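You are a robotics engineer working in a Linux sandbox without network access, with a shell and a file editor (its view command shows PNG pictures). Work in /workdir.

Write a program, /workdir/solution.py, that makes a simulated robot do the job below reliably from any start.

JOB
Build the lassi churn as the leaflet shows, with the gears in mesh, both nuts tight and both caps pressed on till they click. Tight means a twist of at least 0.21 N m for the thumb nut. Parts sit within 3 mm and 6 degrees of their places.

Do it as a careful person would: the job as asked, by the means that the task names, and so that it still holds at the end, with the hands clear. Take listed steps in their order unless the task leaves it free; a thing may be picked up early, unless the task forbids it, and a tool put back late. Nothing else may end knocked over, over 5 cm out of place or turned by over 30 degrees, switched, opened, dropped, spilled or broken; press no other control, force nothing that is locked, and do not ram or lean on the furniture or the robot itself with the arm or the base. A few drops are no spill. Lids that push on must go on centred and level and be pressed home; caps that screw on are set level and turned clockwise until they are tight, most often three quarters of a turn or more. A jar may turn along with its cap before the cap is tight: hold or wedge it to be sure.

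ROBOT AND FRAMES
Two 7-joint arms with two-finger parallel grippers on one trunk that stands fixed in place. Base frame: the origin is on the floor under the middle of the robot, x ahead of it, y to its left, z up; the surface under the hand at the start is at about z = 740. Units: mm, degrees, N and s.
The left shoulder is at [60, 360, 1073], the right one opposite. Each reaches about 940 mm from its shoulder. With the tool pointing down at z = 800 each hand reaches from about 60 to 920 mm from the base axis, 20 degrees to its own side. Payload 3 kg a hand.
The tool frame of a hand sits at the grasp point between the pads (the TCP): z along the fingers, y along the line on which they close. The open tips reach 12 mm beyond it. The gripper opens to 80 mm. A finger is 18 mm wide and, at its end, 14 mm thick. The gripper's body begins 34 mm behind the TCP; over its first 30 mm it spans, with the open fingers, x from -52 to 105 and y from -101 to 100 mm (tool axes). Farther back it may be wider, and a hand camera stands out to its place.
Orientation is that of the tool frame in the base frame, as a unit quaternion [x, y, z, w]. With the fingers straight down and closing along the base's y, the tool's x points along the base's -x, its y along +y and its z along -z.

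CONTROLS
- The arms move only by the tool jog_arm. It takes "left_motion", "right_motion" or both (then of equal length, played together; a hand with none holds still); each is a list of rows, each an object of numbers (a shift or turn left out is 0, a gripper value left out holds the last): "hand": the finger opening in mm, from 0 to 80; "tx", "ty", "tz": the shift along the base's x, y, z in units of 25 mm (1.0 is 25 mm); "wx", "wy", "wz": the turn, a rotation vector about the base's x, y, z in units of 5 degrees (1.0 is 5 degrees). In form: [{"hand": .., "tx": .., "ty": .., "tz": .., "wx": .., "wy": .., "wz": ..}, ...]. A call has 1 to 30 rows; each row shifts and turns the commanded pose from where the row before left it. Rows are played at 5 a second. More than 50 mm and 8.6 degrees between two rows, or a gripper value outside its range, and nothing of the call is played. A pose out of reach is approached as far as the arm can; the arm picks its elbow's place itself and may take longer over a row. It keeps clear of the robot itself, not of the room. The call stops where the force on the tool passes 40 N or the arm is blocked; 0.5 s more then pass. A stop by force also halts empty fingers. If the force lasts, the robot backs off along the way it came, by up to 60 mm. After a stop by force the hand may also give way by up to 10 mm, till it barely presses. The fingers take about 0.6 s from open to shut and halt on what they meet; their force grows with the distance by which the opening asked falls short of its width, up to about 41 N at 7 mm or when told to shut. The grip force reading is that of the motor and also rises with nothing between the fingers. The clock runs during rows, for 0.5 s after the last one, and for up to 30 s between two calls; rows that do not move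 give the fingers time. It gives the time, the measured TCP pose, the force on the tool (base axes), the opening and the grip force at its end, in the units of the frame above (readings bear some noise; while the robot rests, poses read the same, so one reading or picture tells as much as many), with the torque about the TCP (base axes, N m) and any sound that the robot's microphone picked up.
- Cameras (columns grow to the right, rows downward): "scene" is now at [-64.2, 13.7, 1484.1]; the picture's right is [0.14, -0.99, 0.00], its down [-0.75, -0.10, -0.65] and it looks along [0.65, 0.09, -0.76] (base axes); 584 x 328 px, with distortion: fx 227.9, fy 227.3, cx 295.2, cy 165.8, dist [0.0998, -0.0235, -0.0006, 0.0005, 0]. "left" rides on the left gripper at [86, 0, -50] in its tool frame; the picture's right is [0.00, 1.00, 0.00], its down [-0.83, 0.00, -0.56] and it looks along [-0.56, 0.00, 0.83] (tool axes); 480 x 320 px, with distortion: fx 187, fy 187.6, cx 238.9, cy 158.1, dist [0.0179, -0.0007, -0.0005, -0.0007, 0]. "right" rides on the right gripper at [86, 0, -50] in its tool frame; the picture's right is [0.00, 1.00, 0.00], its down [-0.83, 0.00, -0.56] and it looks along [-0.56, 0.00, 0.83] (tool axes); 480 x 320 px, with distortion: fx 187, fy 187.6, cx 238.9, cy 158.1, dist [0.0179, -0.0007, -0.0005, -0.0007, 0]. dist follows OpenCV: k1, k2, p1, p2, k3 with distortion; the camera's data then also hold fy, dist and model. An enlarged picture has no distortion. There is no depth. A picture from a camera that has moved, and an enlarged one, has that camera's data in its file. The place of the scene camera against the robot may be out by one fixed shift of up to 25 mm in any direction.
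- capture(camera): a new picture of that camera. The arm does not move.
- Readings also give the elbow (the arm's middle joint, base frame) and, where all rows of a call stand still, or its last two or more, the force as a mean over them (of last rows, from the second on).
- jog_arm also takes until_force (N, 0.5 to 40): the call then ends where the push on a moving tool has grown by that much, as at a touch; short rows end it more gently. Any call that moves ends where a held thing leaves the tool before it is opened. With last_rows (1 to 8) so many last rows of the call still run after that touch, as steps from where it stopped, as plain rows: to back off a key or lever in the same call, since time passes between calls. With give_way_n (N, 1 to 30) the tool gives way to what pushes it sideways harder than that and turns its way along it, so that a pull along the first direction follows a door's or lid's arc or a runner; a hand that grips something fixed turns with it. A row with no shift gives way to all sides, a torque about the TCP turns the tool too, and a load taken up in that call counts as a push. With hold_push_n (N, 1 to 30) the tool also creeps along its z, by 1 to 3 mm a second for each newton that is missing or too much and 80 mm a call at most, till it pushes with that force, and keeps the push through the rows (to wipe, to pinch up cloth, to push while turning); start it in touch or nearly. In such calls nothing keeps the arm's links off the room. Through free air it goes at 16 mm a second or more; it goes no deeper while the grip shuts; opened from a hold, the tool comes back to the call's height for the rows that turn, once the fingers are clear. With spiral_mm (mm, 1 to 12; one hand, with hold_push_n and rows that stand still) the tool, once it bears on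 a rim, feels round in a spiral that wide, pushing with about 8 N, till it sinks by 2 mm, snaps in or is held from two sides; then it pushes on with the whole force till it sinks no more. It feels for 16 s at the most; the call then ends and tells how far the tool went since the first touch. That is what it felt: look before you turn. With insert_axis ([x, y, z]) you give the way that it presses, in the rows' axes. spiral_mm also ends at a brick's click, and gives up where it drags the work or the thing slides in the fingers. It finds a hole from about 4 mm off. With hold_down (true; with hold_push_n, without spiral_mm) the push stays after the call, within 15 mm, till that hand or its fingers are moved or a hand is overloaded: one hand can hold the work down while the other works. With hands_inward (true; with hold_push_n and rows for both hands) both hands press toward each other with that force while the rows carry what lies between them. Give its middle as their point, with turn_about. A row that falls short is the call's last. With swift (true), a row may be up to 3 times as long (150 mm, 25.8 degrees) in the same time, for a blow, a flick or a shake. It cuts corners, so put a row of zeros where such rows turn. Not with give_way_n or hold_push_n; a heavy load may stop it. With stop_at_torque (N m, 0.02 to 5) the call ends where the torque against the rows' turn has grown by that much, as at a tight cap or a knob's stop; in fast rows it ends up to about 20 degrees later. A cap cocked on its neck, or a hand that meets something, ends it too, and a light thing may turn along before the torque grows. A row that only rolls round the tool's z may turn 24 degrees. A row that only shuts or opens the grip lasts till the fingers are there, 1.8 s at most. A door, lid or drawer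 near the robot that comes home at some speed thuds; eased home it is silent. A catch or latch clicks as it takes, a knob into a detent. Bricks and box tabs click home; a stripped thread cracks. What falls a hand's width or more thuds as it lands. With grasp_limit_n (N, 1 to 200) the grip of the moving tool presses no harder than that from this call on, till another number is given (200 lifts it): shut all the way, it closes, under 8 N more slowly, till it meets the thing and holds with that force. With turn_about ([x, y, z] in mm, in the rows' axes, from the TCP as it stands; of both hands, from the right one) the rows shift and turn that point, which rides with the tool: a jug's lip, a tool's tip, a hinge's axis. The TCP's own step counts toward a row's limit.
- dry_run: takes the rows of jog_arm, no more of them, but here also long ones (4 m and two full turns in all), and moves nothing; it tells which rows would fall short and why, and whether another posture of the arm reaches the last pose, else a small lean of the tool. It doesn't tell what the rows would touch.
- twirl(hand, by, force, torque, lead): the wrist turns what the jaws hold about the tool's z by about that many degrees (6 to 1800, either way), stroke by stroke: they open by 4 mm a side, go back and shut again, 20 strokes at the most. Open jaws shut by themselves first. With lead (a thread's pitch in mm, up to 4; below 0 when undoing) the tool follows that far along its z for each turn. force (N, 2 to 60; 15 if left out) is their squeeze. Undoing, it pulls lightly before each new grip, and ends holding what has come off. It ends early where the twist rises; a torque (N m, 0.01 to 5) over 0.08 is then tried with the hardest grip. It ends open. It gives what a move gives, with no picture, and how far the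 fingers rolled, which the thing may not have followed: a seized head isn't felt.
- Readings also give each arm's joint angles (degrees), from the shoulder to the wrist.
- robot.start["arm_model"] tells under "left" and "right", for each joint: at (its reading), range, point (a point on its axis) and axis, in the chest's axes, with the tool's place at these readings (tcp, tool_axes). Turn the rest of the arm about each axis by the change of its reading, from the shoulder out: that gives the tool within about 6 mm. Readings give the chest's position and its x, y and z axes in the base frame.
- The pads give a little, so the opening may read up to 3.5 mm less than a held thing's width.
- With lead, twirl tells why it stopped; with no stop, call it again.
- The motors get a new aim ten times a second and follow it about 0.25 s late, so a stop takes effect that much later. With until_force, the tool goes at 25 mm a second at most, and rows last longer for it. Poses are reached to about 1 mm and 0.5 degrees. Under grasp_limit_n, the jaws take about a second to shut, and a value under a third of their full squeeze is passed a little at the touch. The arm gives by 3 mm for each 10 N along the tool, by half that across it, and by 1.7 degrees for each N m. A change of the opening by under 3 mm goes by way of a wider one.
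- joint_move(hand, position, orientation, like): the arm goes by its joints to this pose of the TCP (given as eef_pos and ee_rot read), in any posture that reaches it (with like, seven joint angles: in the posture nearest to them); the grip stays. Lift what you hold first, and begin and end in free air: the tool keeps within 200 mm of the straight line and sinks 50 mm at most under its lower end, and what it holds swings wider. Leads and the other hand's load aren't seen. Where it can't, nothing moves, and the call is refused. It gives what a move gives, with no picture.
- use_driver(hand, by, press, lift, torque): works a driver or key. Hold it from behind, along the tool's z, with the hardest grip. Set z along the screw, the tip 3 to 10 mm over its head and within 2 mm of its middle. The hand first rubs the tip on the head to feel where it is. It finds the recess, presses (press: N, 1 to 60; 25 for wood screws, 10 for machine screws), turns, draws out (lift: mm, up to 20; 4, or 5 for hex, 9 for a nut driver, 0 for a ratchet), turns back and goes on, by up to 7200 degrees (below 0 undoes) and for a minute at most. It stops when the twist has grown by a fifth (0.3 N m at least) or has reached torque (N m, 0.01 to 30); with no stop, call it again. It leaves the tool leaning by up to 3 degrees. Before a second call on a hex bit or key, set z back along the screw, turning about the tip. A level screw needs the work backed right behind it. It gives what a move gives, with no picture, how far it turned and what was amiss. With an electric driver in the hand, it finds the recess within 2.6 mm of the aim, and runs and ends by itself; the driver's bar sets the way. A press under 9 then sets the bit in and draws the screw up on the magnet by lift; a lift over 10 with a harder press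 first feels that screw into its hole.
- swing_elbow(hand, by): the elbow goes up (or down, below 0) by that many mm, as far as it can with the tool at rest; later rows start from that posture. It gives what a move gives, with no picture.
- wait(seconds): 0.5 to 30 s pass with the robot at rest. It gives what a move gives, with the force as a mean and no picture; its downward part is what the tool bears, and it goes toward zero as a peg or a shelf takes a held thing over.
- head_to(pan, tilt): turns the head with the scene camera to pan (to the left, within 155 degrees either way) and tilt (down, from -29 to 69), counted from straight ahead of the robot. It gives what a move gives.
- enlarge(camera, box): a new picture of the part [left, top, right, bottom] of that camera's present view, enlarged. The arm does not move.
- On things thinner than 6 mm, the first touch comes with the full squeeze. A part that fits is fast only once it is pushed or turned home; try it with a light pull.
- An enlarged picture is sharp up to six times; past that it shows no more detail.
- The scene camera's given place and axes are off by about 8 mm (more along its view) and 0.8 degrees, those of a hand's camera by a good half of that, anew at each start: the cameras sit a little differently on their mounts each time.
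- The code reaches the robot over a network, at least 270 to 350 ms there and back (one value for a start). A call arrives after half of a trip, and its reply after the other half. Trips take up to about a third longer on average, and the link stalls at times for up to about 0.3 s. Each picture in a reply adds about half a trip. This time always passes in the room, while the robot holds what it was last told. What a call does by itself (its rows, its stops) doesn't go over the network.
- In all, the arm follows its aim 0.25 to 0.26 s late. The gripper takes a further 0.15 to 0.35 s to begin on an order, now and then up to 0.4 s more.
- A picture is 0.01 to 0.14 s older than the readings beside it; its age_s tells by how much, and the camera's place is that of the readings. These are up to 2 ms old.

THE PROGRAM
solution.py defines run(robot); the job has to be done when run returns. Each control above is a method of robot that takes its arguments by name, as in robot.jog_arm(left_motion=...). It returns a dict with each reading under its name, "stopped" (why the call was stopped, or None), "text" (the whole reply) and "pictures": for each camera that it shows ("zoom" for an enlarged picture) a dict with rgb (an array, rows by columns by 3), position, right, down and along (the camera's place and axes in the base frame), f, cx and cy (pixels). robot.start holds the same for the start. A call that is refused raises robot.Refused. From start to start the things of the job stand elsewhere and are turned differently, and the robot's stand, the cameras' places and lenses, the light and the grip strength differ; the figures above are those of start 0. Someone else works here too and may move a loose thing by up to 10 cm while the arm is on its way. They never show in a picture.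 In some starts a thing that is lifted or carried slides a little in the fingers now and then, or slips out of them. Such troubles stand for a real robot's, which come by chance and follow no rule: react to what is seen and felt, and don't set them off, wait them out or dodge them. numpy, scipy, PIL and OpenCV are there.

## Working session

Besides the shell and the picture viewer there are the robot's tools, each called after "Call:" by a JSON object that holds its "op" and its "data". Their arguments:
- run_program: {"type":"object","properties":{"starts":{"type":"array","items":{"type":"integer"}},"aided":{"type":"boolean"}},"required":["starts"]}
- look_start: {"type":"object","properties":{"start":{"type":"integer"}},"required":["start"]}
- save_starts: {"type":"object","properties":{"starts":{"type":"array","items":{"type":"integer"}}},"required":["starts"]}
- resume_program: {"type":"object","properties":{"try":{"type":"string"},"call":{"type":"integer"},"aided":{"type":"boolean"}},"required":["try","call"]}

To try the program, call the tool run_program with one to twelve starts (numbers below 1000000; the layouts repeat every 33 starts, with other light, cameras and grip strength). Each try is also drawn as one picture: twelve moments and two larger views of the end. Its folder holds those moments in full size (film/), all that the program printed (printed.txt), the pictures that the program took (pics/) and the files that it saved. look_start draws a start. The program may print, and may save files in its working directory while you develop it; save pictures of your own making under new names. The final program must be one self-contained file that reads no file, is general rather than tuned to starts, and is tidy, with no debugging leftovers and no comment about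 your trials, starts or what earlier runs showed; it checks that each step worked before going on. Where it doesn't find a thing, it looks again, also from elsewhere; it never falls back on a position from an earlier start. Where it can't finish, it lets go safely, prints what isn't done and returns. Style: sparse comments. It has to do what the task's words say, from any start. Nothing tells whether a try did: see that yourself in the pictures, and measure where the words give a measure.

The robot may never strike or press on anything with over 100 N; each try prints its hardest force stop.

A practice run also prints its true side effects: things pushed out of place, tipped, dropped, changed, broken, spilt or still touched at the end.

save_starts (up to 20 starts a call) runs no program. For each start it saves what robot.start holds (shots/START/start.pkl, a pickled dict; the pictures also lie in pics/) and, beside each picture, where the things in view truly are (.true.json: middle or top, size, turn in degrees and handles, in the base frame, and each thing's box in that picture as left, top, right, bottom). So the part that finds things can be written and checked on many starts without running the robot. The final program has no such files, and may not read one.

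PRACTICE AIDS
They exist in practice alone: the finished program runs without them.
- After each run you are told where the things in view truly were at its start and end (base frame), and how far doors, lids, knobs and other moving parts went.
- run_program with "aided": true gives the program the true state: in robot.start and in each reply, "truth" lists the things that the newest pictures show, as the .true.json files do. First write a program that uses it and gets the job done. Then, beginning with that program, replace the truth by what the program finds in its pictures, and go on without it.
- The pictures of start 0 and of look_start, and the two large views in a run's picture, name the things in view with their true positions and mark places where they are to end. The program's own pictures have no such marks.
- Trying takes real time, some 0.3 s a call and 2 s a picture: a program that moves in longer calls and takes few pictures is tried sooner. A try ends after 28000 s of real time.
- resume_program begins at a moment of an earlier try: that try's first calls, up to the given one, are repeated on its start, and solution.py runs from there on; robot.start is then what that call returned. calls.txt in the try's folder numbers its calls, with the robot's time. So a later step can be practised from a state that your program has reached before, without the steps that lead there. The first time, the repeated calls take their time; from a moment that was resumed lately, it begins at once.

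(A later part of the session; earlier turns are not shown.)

```bash
cd /workdir && sed -n 1,360p src/f_bench.py
```

```text
# ---------------------------------------------------------------- seeing, fetching and carrying parts

# The leaflet's order, with each part's place along the base and the height of its underside.
PLAN = (("base", 0, 0), ("pot", 0, BOARD), ("shaft", 0, 26), ("wheel", 0, 48), ("spacer", 0, 66), ("wheel", 0, 78),
        ("lid", 0, 104), ("pillar", ROD_SPAN, BOARD), ("pillar", -ROD_SPAN, BOARD), ("bridge", 0, 134),
        ("nut", ROD_SPAN, 148), ("nut", -ROD_SPAN, 148), ("collar", AXLE_SPAN, 148), ("bush", 0, 137),
        ("pinion", 0, 156), ("crank", AXLE_SPAN, 156), ("blue cap", 0, 177), ("red cap", AXLE_SPAN, 177))
# The width between the fingers and the height of the tool.
GRIPS = {"pot": (2.5, 76), "shaft": (8, 140), "wheel": (22, 22.5), "spacer": (20, 14), "lid": (30, 23),
         "pillar": (28, 109), "nut": (28, 15.5), "bush": (23, 24.5), "collar": (24, 14.2), "pinion": (22, 23.5),
         "blue cap": (18, 15), "red cap": (18, 15)}
# The width, the offset from the axis and the heights at which a part that has fallen over is taken.
WAISTS = {"pot": (2.5, 49, 80, 84), "shaft": (8.6, 0, 50, 85, 112, 138), "wheel": (67.6, 0, 4.5), "spacer": (20, 0, 6),
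          "pillar": (28, 0, 56, 100), "bridge": (10, AXLE_SPAN, 30), "nut": (28, 0, 9.5), "collar": (24, 0, 4),
          "bush": (23, 0, 15), "pinion": (34.5, 0, 4.7), "crank": (17.8, HANDLE_SPAN, 39),
          "blue cap": (18, 0, 6), "red cap": (18, 0, 6)}
KEYED = {"wheel": range(0, 60, 5), "pinion": range(0, 180, 4), "crank": range(0, 360, 5),
         "bridge": (0, -3, 3, 180, 177, 183)}
UNSTEADY = ("pot", "shaft", "pillar", "bridge", "bush", "crank")
REVERSIBLE = ("spacer", "pillar", "collar")
SURE, LEAN_COST, DRAW = 0.5, 0.6, 55.0
# Room that is left to a handle or an axle whose side cannot be told from afar.
LEEWAY = {"crank": np.c_[np.r_[circle(32, 24), circle(18, 12)], np.full(36, 54)],
          "bridge": AXLE.cloud - (AXLE_SPAN, 0, 0)}
# Room that is left to the furniture past the table's left edge.
BESIDE_TABLE = np.r_[grid(range(200, 900, 9), (42,), range(0, 110, 9)),
                     grid(range(200, 900, 9), range(42, 150, 12), (110,))]

# Holds of one family differ only by a turn that leaves the part looking the same.
Hold = namedtuple("Hold", "tool opening held width penalty family")
Touch = namedtuple("Touch", "manner tool opening penalty")


class Part:
    def __init__(self, kind, offset, level):
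        self.kind, self.offset, self.level = kind, offset, level
        self.shape, self.look = SHAPES[kind], LOOKS[kind]
        self.height = self.shape.cloud[:, 2].max()
        self.span = max(2 * self.look.spread, self.height)
        self.leans = -68, 30 if kind == "shaft" else 52
        self.pose = self.home = None
        self.staged = self.fitted = False

    def at(self, x=0.0, y=0.0, z=0.0):
        return carry(self.pose, (x, y, z))

    def fallen(self, T=None):
        return tilt_of(self.pose if T is None else T) > (15 if self.kind == "shaft" else 45)

    def cloud(self):
        return carry(self.pose, self.shape.cloud)

    def footing(self, T):
        """The point under the part's middle at the height of its lowest corner."""
        return np.r_[carry(T, self.height / 2 * UP)[:2], carry(T, self.shape.cloud)[:, 2].min(initial=T[2, 3])]

    def covers(self, places, margin):
        local = (places - self.at()[:2]) @ turn((0, 0, yaw_of(self.pose)))[:2, :2]
        if self.kind in BOARDS:
            return (abs(local) - margin <= BOARDS[self.kind]).all(-1)
        return length(local) <= self.look.spread + margin

    def overlean(self, tool):
        """How far the tool leans past its limit, which is lower where that turns the camera away from the table."""
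        return max(lean_of(tool) - abs(self.leans[int(tool[2, 0] < 0)]), 0)

    def flipped(self, T):
        return T @ pose(self.height * UP, (180, 0, 0))

    def make_out(self, views, spot, cover, leaning):
        """The pose, among all stances near the spot, that the views bear out best, or None."""
        fits, sweep, step = [], 14 + self.span / 8, np.clip(600 / self.span, 3, 15)

        def attempt(guess, sweep, turns, grain):
            frame = upright(carry(guess, self.height / 2 * UP), bearing(guess[:3, 2]))
            T, support = locate(views, self.shape, guess, [30, 30, 4, 4, 4, 999], sweep, turns, frame, cover, grain)
            # A cap has the same outline either way up, so a fit that also finds its hole is favoured.
            fits.append((T, support * (1.2 if "cap" in self.kind and tilt_of(T) > 160 else 1)))
            fits.sort(key=lambda fit: -fit[1])

        stances = tilts(0) * (self.kind != "shaft") + STANCES.get(self.kind, [])
        if leaning:
            stances, sweep = tilts(22, 29, 36, 42, 47), 42
        for stance, first in product(stances, (0, 180)):
            yaws = first + np.arange(0, 180, step if 1 < tilt_of(stance) < 179 or self.kind in KEYED else 180)
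            attempt(shifted(stance, spot - self.footing(stance)), (sweep, sweep, 0), spins(yaws), sweep / 12)
        if fits[0][1] < SURE + 0.1:
            nudges = step * grid((0,), range(-2, 3), np.arange(-2, 2.1, 0.5))
            for T, _ in fits[:3]:
                attempt(T, (8, 8, 4), nudges, 1.3)
            attempt(self.flipped(fits[0][0]), (8, 8, 4), nudges, 1.3)
        T, support = fits[0]
        note('made out', self.kind, self.footing(T), round(tilt_of(T)), [(round(tilt_of(T)), round(float(s), 2)) for T, s in fits])  #D
        if support < SURE - 0.05:
            return None
        if tilt_of(T) < 4:
            T = upright(T[:3, 3], yaw_of(T))
        gap = self.footing(T)[2] - TABLE
        return shifted(T, -gap * (gap < 2.5) * UP)

    def grips(self, yaw):
        """Where fingers at this yaw can take the part: spot, width, height and a penalty."""
        if self.kind == "bridge":
            return [((AXLE_SPAN, 0, 0), 10, 33, 25)] + [((-46, 0, 0), 36, 16.5, 0)] * (yaw % 180 == 0)
        if self.kind == "crank":
            return [((HANDLE_SPAN, 0, 0), 17.8, 42, 20)] + [((0, 0, 0), 22, 24, 0)] * (abs(wrap(yaw, 180)) < 25)
        if self.kind == "pot":
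            return [(49 * heading(yaw + side), *GRIPS["pot"], 0) for side in (-90, 90)]
        return [((0, 0, 0), *GRIPS[self.kind], 0)]

    @cached_property
    def holds(self):
        """Ways to take the part; at a pinch by the very tips, or off the middle so that one finger draws it in."""
        holds, points = [], self.shape.cloud
        for yaw, lean in grid(range(0, 360, 10), range(-48, 49, 6)).tolist():
            rise = tip_depth(lean) - tip_depth(0)
            for index, (spot, width, height, penalty) in enumerate(self.grips(yaw)):
                for short in (0, 6) if abs(lean) >= 30 else (0,):
                    tool = tool_at(spot + (height + rise) * UP - short * np.sign(lean) * heading(yaw), yaw, lean)
                    if clearance(tool, width + 8, points[points[:, 2] > height]) < 2:
                        continue
                    for side in (0,) if self.kind in UNSTEADY else (0, -1, 1):
                        holds.append(Hold(tool @ pose((0, side * (34 - width / 2), 0)), 80 if side else width + 22,
                                          inverse(tool), width, penalty + 2 * short + 22 * abs(side),
                                          (index, lean, short, yaw * (self.kind in KEYED))))
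        return holds

    def low_holds(self, lying):
        """Ways to take the part when it has fallen over; those that let the hand right it most cost least."""
        holds, floor = [], self.footing(lying)[2]
        across, offset, *heights = WAISTS[self.kind]
        for T in [lying] + [self.flipped(lying)] * (self.kind in REVERSIBLE):
            ways = [(bearing(T[:3, 2]) + yaw, across) for yaw in (0, 180)]
            if tilt_of(T) > 168:
                ways = [(yaw_of(T) + yaw, across) for yaw in range(90, 450, 60 if self.kind == "wheel" else 18)]
            elif tilt_of(T) < 108 and self.height < 30:
                ways += [(yaw + 90, self.height) for yaw, _ in ways]
            for (yaw, width), height, lean in product(ways, heights, range(-48, 28, 3)):
                waist, corner = carry(T, (offset, 0, height)), np.array([8 * np.sign(lean), 0, 5])
                tool = tool_at(waist, yaw, lean)
                share = max(1 + (waist[2] - floor - 1) / (tool[2, :3] @ corner), 0)
                tool = tool @ pose(-7 * UP - share * corner)
                held = inverse(tool) @ T
                if clearance(inverse(held), width + 10, self.shape.cloud) > 2:
                    stance = self.righted(held)
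                    penalty = (1.5 * tilt_of(stance) + lean_of(stance @ inverse(held)) ** 2 / 100
                               + abs(height - self.height / 2) / 8)
                    holds.append(Hold(inverse(lying) @ tool, min(width + 22, 80), held, width, penalty, len(holds)))
        least = min((hold.penalty for hold in holds), default=0)
        return [hold._replace(penalty=np.interp(hold.penalty - least, (0, 45, 200), (0, 45, 90))) for hold in holds]

    def touches(self):
        """Ways to lay hold of the part however it lies: a pinch at any turn, or a fingertip pressed on its top."""
        own = self.cloud()
        top = own[own[:, 2] > own[:, 2].max() - 1.5]
        for yaw, lean, side in grid(range(0, 360, 10), range(-52, 53, 13), (-1, 0, 1)):
            tool = tool_at(self.footing(self.pose) + (tip_depth(lean) + 3) * UP, yaw, lean)
            pinch = tool @ pose((0, side * (31 - self.span / 2), 0)), 80 if side else self.span + 20
            if self.fallen() and self.span < 60 and clearance(*pinch, own) > 2:
                yield Touch("pinch", *pinch, 10 + 10 * abs(side))
            tip = carry(tool, (8 * np.sign(lean), 51 * side, 12))
            brim = top[np.argmax(top @ (carry(tool, -PALM * UP) - tip))]
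            for share in (0, 0.6):
                press = shifted(tool, (1 - share) * top.mean(0) + share * brim - tip), 80 * abs(side)
                yield Touch("press", *press, 60 * self.fallen() + 40 * share)

    def hooks(self, pull):
        """Ways to set the shut fingers behind the part."""
        own = self.cloud()
        floors = [z for z in (own[:, 2].min(), TABLE + BOARD + 0.6) if z < own[:, 2].max() - 4]
        for floor, share, flip, lean in grid(floors, np.arange(0.1, 1, 0.2), (0, 180), range(-36, 37, 12)):
            spot = np.r_[self.at(z=share * self.height)[:2], floor + tip_depth(lean) + 1.5]
            tool = tool_at(spot, bearing(pull) + flip, lean)
            while clearance(tool, 0, own) < 3:
                tool = shifted(tool, -2 * pull)
            yield Touch("hook", tool, 0, 30 * abs(share - 0.5) + abs(floor - floors[0]))

    def righted(self, held):
        """The pose over the origin, as near upright as can be, in which a hand that holds it so can leave the part."""
        needed = np.degrees(np.arctan2(-held[0, 2], -held[2, 2]))
        leans = np.linspace(np.clip(needed, *self.leans), 0, 35)
        if self.height > 100:
            level = needed - np.copysign(90, needed)
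            leans = (needed, level) if self.kind == "pillar" and needed == leans[0] else (level,)
        for lean in leans:
            tool = tool_at((0, 0, 0), 0, lean)
            footing = np.minimum(self.footing(tool @ held), (np.inf, np.inf, -tip_depth(lean) - 0.5))
            if hand_bottom(tool) > footing[2] + 5.1:
                break
        return upright((0, 0, 0), -yaw_of(tool @ held)) @ shifted(tool @ held, -footing)


class Bench:
    """The two arms and what is known of the things on the table."""

    def __init__(self, robot):
        self.robot = robot
        self.arms = [Arm(robot, "left"), Arm(robot, "right")]
        self.parts = [Part(*entry) for entry in PLAN]
        self.base, self.shaft = self.part("base"), self.part("shaft")
        self.leaflets, self.brink, self.holder, self.done = [], None, None, 1
        self.first_views, self.first_clouds = [], []

    def part(self, kind):
        return next(part for part in self.parts if part.kind == kind)

    def others(self, *parts):
        return [part for part in self.parts if part.pose is not None and part not in parts]

    def loose(self):
        return [part for kind in LOOKS for part in self.parts if part.kind == kind and not part.fitted]

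    def cloud(self, near, *without):
        clouds = [part.cloud() for part in self.others(*without)]
        clouds += [carry(part.pose, LEEWAY[part.kind]) for part in self.others(*without)
                   if part.kind in LEEWAY and not part.fitted]
        up, across = grid(np.arange(0.0, 300, 6), np.linspace(-1, 1, 70) * (LEAFLET / 2 + 4)).T
        clouds += [np.c_[x - 6 + 0.5 * up, y + across, TABLE + 0.87 * up] for x, y in self.leaflets]
        clouds += [carry(self.holder, HOLDER.cloud), BESIDE_TABLE + (0, self.brink, TABLE)]
        cloud = np.concatenate(clouds)
        return cloud[length(cloud[:, :2] - near[:2]) < 190 + 2 * (cloud[:, 2] - TABLE)]

    def cover(self, near, *without):
        close = [part for part in self.others(*without) if length((part.at() - near)[:2]) < 130 + part.look.spread]
        return sum((part.shape.blank().placed(part.pose) for part in close), Shape())

    # ---- calibration and survey

    def calibrate_on_pads(self):
        """Finds each hand camera's true place from the picture of its own finger pads."""
        for lean in (-40, -15, 10):
            move_both(self.arms, [tool_at((380, 200 * arm.sign, 1020), 0, lean) for arm in self.arms], 80)
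            for arm in self.arms:
                views = [arm.picture((left, 195, left + 120, 295)) for left in (90, 270)]
                for view in views:
                    view.tool, view.camera, view.fingers = np.eye(4), MOUNT, Shape()
                T, support = locate(views, open_pads(), np.eye(4), [8, 8, 8, 0.3, 0.3, 0.3], (17, 15, 17), step=1.5)
                if support > SURE:
                    arm.mount, arm.pad_views = inverse(T) @ MOUNT, views
            if all(arm.pad_views for arm in self.arms):
                return
        raise Trouble("a hand camera does not show its fingers")

    def calibrate_on_base(self, arm):
        """Refines the camera's axes from views of the base taken at several turns of the hand."""
        if self.base.pose is None:
            self.first_views = self.survey()
            self.chart_parts()
        views = []
        for twist in (-70, 10, 90):
            yaw = bearing(self.base.at() - arm.shoulder) - twist * arm.sign
            self.travel(arm, arm.within_reach(tool_at(self.base.at(z=235) - 15 * heading(yaw), yaw)))
            views.append(arm.look(self.base.at(z=18), 72))
        mount, place, support = fit_mount(arm.mount, arm.pad_views, views, self.base.at())
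        note('cal', arm.side, (inverse(arm.mount) @ mount)[:3, 3], turn_of(inverse(arm.mount) @ mount), turn_of(inverse(MOUNT) @ mount), round(support, 2), place)  #D
        if support < 0.75:
            self.base.pose = None
            raise Trouble("the base is not where it was seen")
        arm.mount = mount
        for view in views + self.first_views[self.arms.index(arm)::2]:
            view.camera = view.tool @ mount
        guess = upright((*place[:2], TABLE), yaw_of(self.base.pose))
        self.base.pose, _ = locate(views, self.base.shape, guess, [1, 1, 0, 0, 0, 3], turns=spins(range(-3, 4)))

    def survey(self, shift=0):
        """Views of the whole table, taken with both hands."""
        for arm in self.arms:
            self.rise(arm)
            self.ease(arm)
        if not all(0 < arm.sign * arm.aim[1, 3] - 150 for arm in self.arms):
            self.park()
        views = []
        for x, y in np.subtract([(370, 440), (550, 440), (730, 440), (730, 190), (550, 190), (370, 190)], shift):
            move_both(self.arms, [tool_at((x, y - across, 1080), 0) for across in (0, 510)], 80)
            views += [arm.picture((90, 0, 390, 200)) for arm in self.arms]
        move_both(self.arms, [arm.rest for arm in self.arms])
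        return views

    def chart_parts(self):
        """Places the loose parts from the views of the first survey."""
        chart = Chart(self.first_views)
        self.leaflets, self.brink = chart.leaflets(), chart.brink()
        for part in self.loose():
            part.pose = None
        for part in self.loose():
            allowed = self.vacant(chart.places, 8) & (chart.places[..., 1] > self.brink - WORKPLACE)
            part.pose = part.home = chart.find(part.kind, allowed)
            note('survey', part.kind, part.at(), round(yaw_of(part.pose)), quiet=True)  #D
        self.holder, self.first_clouds = self.shaft.pose, [part.cloud() for part in self.others(self.base)]

    def search(self):
        """Finds every part that has been moved or has fallen."""
        for shift in (0, 45):
            chart = Chart(self.survey(shift))
            for part in self.loose():
                if part.pose is not None:
                    near = length(chart.places - part.footing(part.pose)[:2]) < 12
                    if chart.hints(part.kind)[near].max(initial=0) < 0.15:
                        note('gone', part.kind, part.at())  #D
                        part.pose = None
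            lost = [part for part in self.loose() if part.pose is None and not self.track_down(part, chart.views)]
            if not lost:
                return
        raise Loss(f"the {lost[0].kind} is not to be found")

    def likely_spots(self, part, views):
        """Up to three spots that are more like the part than they were at first, favouring its way to the churn."""
        known = [other.cloud() for other in self.others(self.base)]
        now, before = Chart(views, known), Chart(self.first_views, known + self.first_clouds)
        places, start, end = now.places, part.home[:2, 3], self.base.at()[:2]
        if part is self.shaft:
            self.holder = now.find("shaft", length(places - self.holder[:2, 3]) < 115)
            yield np.r_[self.holder[:2, 3], TABLE]
        merit = np.maximum(now.hints(part.kind) - before.hints(part.kind), 0.7 * now.likeness(part.look))
        merit -= np.maximum(length(places - start) + length(places - end) - length(end - start) - 200, 0) / 2000
        merit[~self.vacant(places, 0, *self.parts) | (places[..., 1] < self.brink - WORKPLACE - 60)] = -1
        for value, place in now.peaks(merit, 3, 15 + part.span / 5):
            if value > 0.1:
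                note('candidate', part.kind, place, round(float(value), 2))  #D
                yield np.r_[place, TABLE + BOARD * self.base.covers(place, 0)]

    def ledge_spots(self, part, views):
        """The likeliest spots in and on the churn."""
        if part is self.shaft:
            yield self.base.at(z=BOARD + 6)
        for ledge, level in ((self.part("pot"), TABLE + 112), (self.part("bridge"), TABLE + 148)):
            if ledge.fitted:
                chart = Chart(views, [other.cloud() for other in self.others() if other.at()[2] > level - 1], level)
                merit = np.where(ledge.covers(chart.places, 4), chart.hints(part.kind), -1)
                note('ledge', ledge.kind, [(round(float(v), 2), p) for v, p in chart.peaks(merit, 2, 40)])  #D
                yield from (np.r_[place, level] for value, place in chart.peaks(merit, 2, 40) if value > 0.2)

    def track_down(self, part, views):
        part.staged = False
        spots = chain(self.likely_spots(part, views), self.ledge_spots(part, views))
        return any(self.identify(part, spot) for spot in spots)

    def identify(self, part, spot):
        """Looks at a spot from three sides; true if the part is there, whichever way up."""
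        arm = min(self.arms, key=lambda arm: abs(length((spot - arm.shoulder)[:2]) - 560) + 80 * arm.resting()
                  + 30 * arm.crossing(spot, 55))
        in_pot = part is self.shaft and length(spot - self.base.at(z=BOARD)) < 10
        rim = np.c_[circle(part.span / 2, 8), np.full(8, 110 * in_pot)]
        extent = np.r_[rim, [UP * part.height * (part is not self.shaft)]]
        views, part.pose = [], None
        for twist in (-55, 0, 55):
            yaw = bearing(spot - arm.shoulder) + twist
            self.travel(arm, arm.within_reach(self.aloft(arm, tool_at(spot - 60 * heading(yaw), yaw))), 80)
            views.append(arm.look(spot + extent, 18))
            if part is self.shaft and length((spot - self.holder[:3, 3])[:2]) < 15:
                part.pose = self.holder
                if self.sight(arm, part, 12):
                    return True
                part.pose = None
        T = part.make_out(views, spot, self.cover(spot, part), in_pot)
        if T is not None and all(length(part.footing(T) - other.at()) > 6 for other in self.others(part)):
            part.pose = T
        return part.pose is not None
```

```bash
cd /workdir && sed -n 361,700p src/f_bench.py
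```

```text
    def vacant(self, places, margin, *without):
        free = places[..., 1] < self.brink - margin
        for x, y in self.leaflets:
            free &= (places[..., 0] < x - 5 - margin) | (abs(places[..., 1] - y) > LEAFLET / 2 + margin)
        for part in self.others(*without):
            free &= ~part.covers(places, margin)
        return free

    # ---- moving about

    def aloft(self, arm, tool):
        """The tool's pose at the height where the hand and its load pass over everything."""
        skyline = max([TABLE + 165] + [part.at(z=part.height)[2] for part in self.others(arm.load)])
        lowest = min(tool[2, 3] - 15, hand_bottom(tool))
        if arm.load:
            lowest = min(lowest, carry(tool @ arm.held, arm.load.shape.cloud)[:, 2].min())
        return shifted(tool, (skyline + 24 - lowest) * UP)

    def above(self, arm, tool):
        return arm.within_reach(max(tool, self.aloft(arm, tool), key=lambda T: T[2, 3]))

    def rise(self, arm):
        goal = self.above(arm, arm.aim)
        if goal[2, 3] > arm.aim[2, 3] + 2:
            arm.move(goal, speed=60)

    def ease(self, arm, slack=30):
        """Brings a wandering elbow back, high over everything and if need be with the upper arm upright."""
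        high = shifted(self.above(arm, shifted(arm.aim, -45 * UP)), 45 * UP)
        for goal in (arm.within_reach(high), tool_at(arm.shoulder + [540, 0, 10], 0)):
            if arm.winding() > slack:
                arm.move(self.above(arm, arm.aim), self.above(arm, goal))
                arm.unwind()

    def park(self, *keep):
        for arm in self.arms:
            if arm not in keep and not arm.resting():
                self.cross(arm, arm.rest)

    def travel(self, arm, goal, opening=None):
        self.park(arm)
        self.cross(arm, goal, opening)

    def cross(self, arm, goal, opening=None):
        """Goes up, across and down to the goal."""
        for slack in (70 if arm.load else 30, 0):
            self.ease(arm, slack)
            if arm.move(self.above(arm, arm.aim), self.above(arm, goal), goal, opening=opening):
                note('   at', arm.side, arm.split(goal), 'joints', arm.joints, quiet=True)  #D
                return
            if "force" in arm.stop:
                break
        arm.missed.append(goal)
        raise Trouble(f"the {arm.side} hand did not get to its place")

    # ---- picking

    def effort(self, arm, tool, opening, cloud, lift=35):
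        strain = arm.strain(tool)
        if not np.isfinite(strain) or arm.stretch(shifted(tool, lift * UP)) > REACH or hand_bottom(tool) < TABLE + 5:
            return np.inf
        room = min(clearance(tool, opening, cloud), arm.forearm_clearance(tool, cloud), hand_bottom(tool) - TABLE + 5)
        return strain + LEAN_COST * lean_of(tool) + max(20 - room, 0) ** 2 / 8 + 100 * (room < 2)

    def seat_chooser(self, part, seats):
        """A function that gives the least effort over the seats for a hand with the part, and that seat."""
        place, floor = part.footing(seats[0]), 13 if part.kind == "bush" else 3
        cloud, cover = self.cloud(place, part), self.cover(place, part, self.shaft)
        cloud = cloud[(length((cloud - place)[:, :2]) > 12) & (cloud[:, 2] > place[2] + floor)]

        def choose(arm, held, width, then=None):
            tools = [seat @ inverse(held) for seat in seats]
            efforts = np.array([self.effort(arm, tool, width + 12, cloud) + part.overlean(tool) ** 2 for tool in tools])
            if then:
                efforts += [self.effort(arm, seat @ then.tool, then.opening, cloud) / 2 for seat in seats]
            if "cap" in part.kind:
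                efforts += 8 * cover.hides(place + 15 * UP, np.array([carry(tool, MOUNT[:3, 3]) for tool in tools]))
            return efforts.min(), seats[efforts.argmin()]

        return choose

    def choose_grasp(self, part, seats):
        """The best arm and hold, and whether the part should be set down and taken anew on its way."""
        cloud, cover = self.cloud(part.at(z=part.height / 2), part), self.cover(part.at(), part)
        choose, onward = self.seat_chooser(part, seats), {}
        if part.fallen():
            holds, regrasp = part.low_holds(part.pose), 150 if part is self.shaft else -1
        else:
            holds, regrasp = part.holds, np.inf if part.staged or part.kind in ("shaft", "bridge") else 28
        detours = {arm: 3 * arm.resting() + max(-arm.sign * part.at()[1], 0) / 25 for arm in self.arms}
        best = 190 + 80 * part.fallen(), None, None, False
        for hold in sorted(holds, key=lambda hold: hold.penalty + LEAN_COST * lean_of(hold.tool)):
            if hold.penalty + LEAN_COST * lean_of(hold.tool) > best[0]:
                break
            tool = part.pose @ hold.tool
            for arm in self.arms:
                effort = self.effort(arm, tool, hold.opening, cloud) + hold.penalty + detours[arm]
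                if effort > min(best[0], 140):
                    continue
                effort += 30 * cover.hides(carry(tool, MOUNT[:3, 3]) + 35 * UP, part.at(z=part.height / 2)[None])[0]
                key = arm, hold.family
                if key not in onward:
                    askew = lean_of(hold.tool) > (1 if part.kind == "nut" else 20)
                    onward[key] = choose(arm, hold.held, hold.width)[0] + 30 * askew
                option = effort + min(onward[key], regrasp), arm, hold, onward[key] > regrasp
                best = min(best, option, key=lambda option: option[0])
        if best[1] is None:
            self.rake(part, cloud)
            raise Trouble(f"no hand can get at the {part.kind}")
        note('grasp', part.kind, best[1].side, best[1].split(part.pose @ best[2].tool), best[2].width, best[2].opening, best[2].family, 'STAGE' * int(best[3]), round(best[0], 1))  #D
        return best[1:]

    def pulls(self, part, cloud):
        """The directions in which a part is best drawn away from tall things and toward the arms, with penalties."""
        own, tall, options = part.cloud(), cloud[cloud[:, 2] > TABLE + 30], []
        for pull in map(heading, range(0, 360, 20)):
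            end = part.footing(part.pose) + DRAW * pull
            room = length((tall - end)[:, :2]).min(initial=120)
            distance = min(length((end - arm.shoulder)[:2]) for arm in self.arms)
            free = self.vacant(np.r_[own + DRAW / 2 * pull, own + DRAW * pull][:, :2], 0, part).mean()
            options.append(((max(distance, 760) - room) / 2 - 60 * free, pull))
        options.sort(key=lambda option: option[0])
        return [(cost - options[0][0], pull) for cost, pull in options[:7]]

    def strokes(self, part, cloud):
        """Ways to draw a part into the open: cost, arm, touch and direction."""
        if part.cloud()[:, 2].max() > part.footing(part.pose)[2] + 100:
            return
        starts = sorted(product(self.arms, part.touches()),
                        key=lambda way: self.effort(way[0], way[1].tool, way[1].opening, cloud, 0) + way[1].penalty)
        for penalty, pull in self.pulls(part, cloud):
            for arm, touch in [*starts[:40], *product(self.arms, part.hooks(pull))]:
                effort = max(self.effort(arm, shifted(touch.tool, way * pull), touch.opening, cloud, 0) for way in (0, 30))
                yield effort + penalty + touch.penalty, arm, touch, pull

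    def rake(self, part, cloud):
        """Draws a part that no hand can take into the open, and looks where it ends."""
        _, arm, touch, pull = min([(270, None, None, None), *self.strokes(part, cloud)], key=lambda stroke: stroke[0])
        note('rake', part.kind, _, arm and (arm.side, touch.manner, touch.opening, arm.split(touch.tool)), pull)  #D
        spot, part.pose = part.footing(part.pose), None
        if arm:
            self.travel(arm, arm.within_reach(shifted(touch.tool, 45 * UP)), touch.opening)
            if arm.move(touch.tool, speed=25, until_force=6) or arm.pose[2, 3] < touch.tool[2, 3] + 3:
                if touch.manner == "pinch":
                    arm.grip(0)
                feel = {"hold_push_n": 3, "insert_axis": [0, 0, -1]} if touch.manner == "press" else {"until_force": 6}
                note('touch', (arm.pose - touch.tool)[:3, 3], arm.force, arm.opening, arm.stop)  #D
                arm.move(shifted(arm.aim, DRAW * pull), speed=15, **feel)
                note('drawn', (arm.pose - touch.tool)[:3, 3], arm.force, arm.opening, arm.stop)  #D
                arm.aim = arm.pose
                arm.grip(touch.opening)
            self.identify(part, spot + 0.8 * (arm.aim - touch.tool)[:3, 3] * (1, 1, 0))
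        for arm in self.arms:
            arm.missed.clear()

    def sight(self, arm, part, sweep, turns=(0,)):
        """Measures a part that rests on the table; true if it is where it was thought to be."""
        in_holder = part is self.shaft and not part.fallen()
        shape, guess = (FLANGE + HOLDER, self.holder) if in_holder else (part.shape, part.pose)
        view = arm.look(carry(guess, shape.cloud), sweep + 4)
        spread = [20, 20, 0.3, 0, 0, 3 if part.fallen() else 999 * (part.kind in KEYED)]
        T, support = locate([view], shape, guess, spread, (sweep, sweep, 0), spins((0,) if part.fallen() else turns),
                            cover=self.cover(part.at(), part))
        unmoved = length((T - guess)[:3, 3]) < 1.5
        if support < SURE - 0.08 * (part is self.shaft or unmoved) - 0.06 * part.fallen():
            return False
        part.pose = at_height(axle_forward(view, T) if part.kind == "bridge" and not part.fallen() else T, guess[2, 3])
        if in_holder:
            self.holder = part.pose
            return self.sight_shaft(arm) is not None
        return True

    def sight_mark(self, arm, mark, guess):
        """The place of a pin's top or a hollow's mouth, or None."""
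        owner = self.part(mark.owner)
        if owner is self.shaft:
            return self.sight_shaft(arm)
        view = arm.look(guess + mark.shape.cloud, 12)
        T, support = locate([view], mark.shape, pose(guess), [8, 8, 0.3, 0, 0, 0], (8, 8, 0),
                            cover=self.cover(guess, owner), step=0.5)
        return T[:3, 3] if support > SURE else None

    def sight_shaft(self, arm):
        """Measures the lean and turn of the shaft, which stands loosely on its foot; gives its top or None."""
        shaft, shape, pivot = self.shaft, MARKS["shaft"].shape, self.shaft.at(z=10)
        guess = pose(pivot + (shaft.height - 10) * UP)
        view = arm.look(carry(guess, shape.cloud), 14)
        turns = [turn_of(turn((*lean, 0)) @ turn((0, 0, yaw)))
                 for lean in [(0, 0), *circle(2.8, 6)] for yaw in range(0, 60, 10)]
        T, support = locate([view], shape, guess, [2, 2, 0.3, 4, 4, 999], (4, 4, 0), turns, pose(pivot),
                            self.cover(pivot, shaft), step=0.5)
        if support < SURE:
            return None
        shaft.pose = pose(pivot, swing(UP, unit(T[:3, 3] - pivot))) @ upright(-10 * UP, yaw_of(T))
        return T[:3, 3]

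    def find(self, part, seats):
        """Goes over the part and makes sure of it, searching the table anew if it is not there."""
        for _ in range(3):
            if part.pose is None:
                self.search()
            arm, hold, _ = self.choose_grasp(part, seats)
            tool = part.pose @ hold.tool
            aside = -50 * np.sign(arm.twist(tool))
            for view in (tool, pose(tool[:3, 3], turn((0, 0, aside)) @ tool[:3, :3])):
                self.travel(arm, arm.within_reach(shifted(self.aloft(arm, view), 15 * UP)), 80)
                if self.sight(arm, part, 12, KEYED.get(part.kind, (0,))):
                    return
            part.pose = None
        raise Loss(f"the {part.kind} is not to be found")

    def fetch(self, part, seats):
        """The arm that holds the part, once it is picked up in a way that suits one of the seats."""
        for _ in range(8):
            for arm in self.arms:
                if arm.load:
                    return arm
            self.find(part, seats)
            arm, hold, regrasp = self.choose_grasp(part, seats)
            self.pick(arm, part, hold)
            if regrasp:
                self.set_down(arm)
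        raise Loss(f"the {part.kind} will not stand upright")

    def pick(self, arm, part, hold):
        if arm.forearm_clearance(part.pose @ hold.tool, self.cloud(part.at(), part)) < 25:
            self.ease(arm, 12)
        self.travel(arm, shifted(part.pose @ hold.tool, 35 * UP), hold.opening)
        if not self.sight(arm, part, 4):
            raise Trouble(f"the {part.kind} is no longer where it was")
        tool = part.pose @ hold.tool
        arm.move(shifted(tool, 31 * UP), tool, speed=25, until_force=8)
        if arm.pose[2, 3] > tool[2, 3] + 3:
            arm.missed.append(tool)
            raise Trouble(f"the fingers met something on their way to the {part.kind}")
        arm.grip(0)
        note('gripped', part.kind, arm.opening, arm.force)  #D
        if not max(hold.width - 3.5, 1.4) < arm.opening < hold.width + 1.8:
            arm.grip(hold.opening)
            raise Trouble(f"the {part.kind} is not between the fingers")
        arm.load, arm.held, arm.width, part.home = part, hold.held, hold.width, tool @ hold.held
        self.inspect(arm)
        arm.move(shifted(arm.aim, 35 * UP), speed=50)

    def inspect(self, arm):
        """Measures how the held part sits in the fingers, searching wider if it has slid."""
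        part, fits = arm.load, []
        shape = part.shape + FLANGE.blank() if part is self.shaft else part.shape
        nods = (0, -3, 3, -6, 6, *range(10, 31, 5), *range(-30, -9, 5))
        yaws = range(-15, 16, 3) if part.kind in KEYED else (0,)
        wide = [turn_of(turn((0, nod, 0)) @ turn(yaw * arm.held[:3, 2]))
                for nod, yaw in product(nods, yaws) if abs(nod * yaw) <= 90]
        for sweep, turns, doubt in ((3, [(0, 0, 0)], 0), (10, wide, 0.1)):
            extent = [carry(arm.aim @ pose(rotation=rotation) @ arm.held, part.shape.cloud) for rotation in turns]
            view = arm.look(extent, sweep + 3)
            spread = np.r_[sweep, 0.5, sweep, np.max(turns, 0) + (sweep / 4, 3, 3)]
            T, support = locate([view], shape, view.tool @ arm.held, spread, (sweep, 0, sweep), turns, view.tool,
                                self.cover(part.at(), part))
            fits.append((support - doubt, support, inverse(view.tool) @ T))
            if support > SURE + 0.08:
                break
        _, support, held = max(fits, key=lambda fit: fit[0])
        change = held @ inverse(arm.held)  #D
        note('held', part.kind, change[:3, 3], turn_of(change), round(support, 2), arm.opening)  #D
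        if support < SURE - 0.05:
            raise Hitch(f"the {part.kind} does not show in the fingers as it should")
        arm.held, part.pose = held, arm.aim @ held

    def lower(self, arm, goal):
        """Lowers the held part along its axis to a pose, or until it touches; true if it got there."""
        start, end = (slid_to(goal, z) @ inverse(arm.held) for z in (arm.load.at()[2], goal[2, 3] - 2.5))
        speed = np.clip(7 + (start - end)[2, 3] / 7, 8, 25)
        arm.move(start, end, speed=speed, until_force=float(2.5 + speed / 4))
        note('lowered', arm.load.kind, round(goal[2, 3] - TABLE), (arm.pose - end)[:3, 3] - 2.5 * UP, arm.force, bool(arm.stop))  #D
        return arm.pose[2, 3] < end[2, 3] + 4.5

    def feed(self, arm, goal, trials):
        """Lowers the held part, shifting or turning the goal a little where it is held up; gives the goal that went."""
        for count, trial in enumerate([np.eye(4)] + trials):
            if self.lower(arm, goal @ trial):
                return goal @ trial
            arm.move(shifted(arm.aim, 4 * UP), speed=25)
            if count % 5 == 1:
                self.inspect(arm)
        raise Hitch(f"the {arm.load.kind} does not go into its place")

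    def release(self, arm):
        arm.load = None
        arm.grip(arm.width + 12)
        arm.move(arm.within_reach(shifted(arm.aim, 45 * UP)), speed=100)

    def free_spots(self, part):
        """Places for a part in the middle of the table, those with the most room around them first."""
        places = grid(range(440, 721, 20), self.brink - np.arange(120, 821, 20), (TABLE,))
        places = places[self.vacant(places[:, :2], part.look.spread + 25, part)
                        & (length(places - self.holder[:3, 3]) > part.span / 2 + 40)]
        cloud = np.concatenate([other.cloud()[::5] for other in self.others(part)])
        gaps = length(places[:, None, :2] - cloud[:, :2])
        room = np.minimum(gaps[:, cloud[:, 2] > TABLE + 45].min(1), 160) + np.minimum(gaps.min(1), 70)
        return places[np.argsort(0.1 * length(places - self.base.at()) - room)]

    def choose_spot(self, arm):
        """Where the held part can be left: on a free spot, or else where it was taken from."""
        part = arm.load
        stance, best = part.righted(arm.held), (120, part.home)
        places, then = [*self.free_spots(part)[:150:6], part.footing(part.home)], None
        if part is self.shaft and not part.fallen(part.home):
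            stance, places = np.eye(4), [self.holder[:3, 3]]
        elif part.height > 100 and tilt_of(stance) > 45:
            then = min(part.low_holds(stance), key=lambda hold: hold.penalty + 99 * part.overlean(hold.tool))
        for place in places:
            yaws = (0,) if part.kind == "bridge" else range(0, 360, 15)
            spots = [upright(place, yaw_of(part.home) + yaw) @ stance for yaw in yaws]
            spots = [T for T in spots if self.vacant(carry(T, part.shape.cloud)[:, :2], 6, part).all()]
            if spots:
                choose = self.seat_chooser(part, spots)
                best = min(best, choose(arm, arm.held, arm.width, then), key=lambda option: option[0])
            if best[0] < 8 + 1.5 * LEAN_COST * lean_of(stance @ inverse(arm.held)):
                break
        note('set down', part.kind, best[1][:3, 3], round(tilt_of(best[1])), arm.split(best[1] @ inverse(arm.held)), round(best[0], 1))  #D
        return best[1]

    def set_down(self, arm):
        """Leaves the held part on the table, and sees how it settles if it could not be stood upright."""
        part, spot = arm.load, self.choose_spot(arm)
        self.travel(arm, arm.within_reach(shifted(spot, 35 * UP) @ inverse(arm.held)))
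        if tilt_of(spot) < 4:
            with suppress(Hitch):
                self.inspect(arm)
        with suppress(Hitch):
            self.feed(arm, spot, shifts(2) if part is self.shaft and tilt_of(spot) < 4 else [])
        self.release(arm)
        part.pose, part.staged = spot, True
        if tilt_of(spot) < 4:
            part.pose = upright(part.footing(spot), yaw_of(spot))
        else:
            self.identify(part, part.footing(spot))
```

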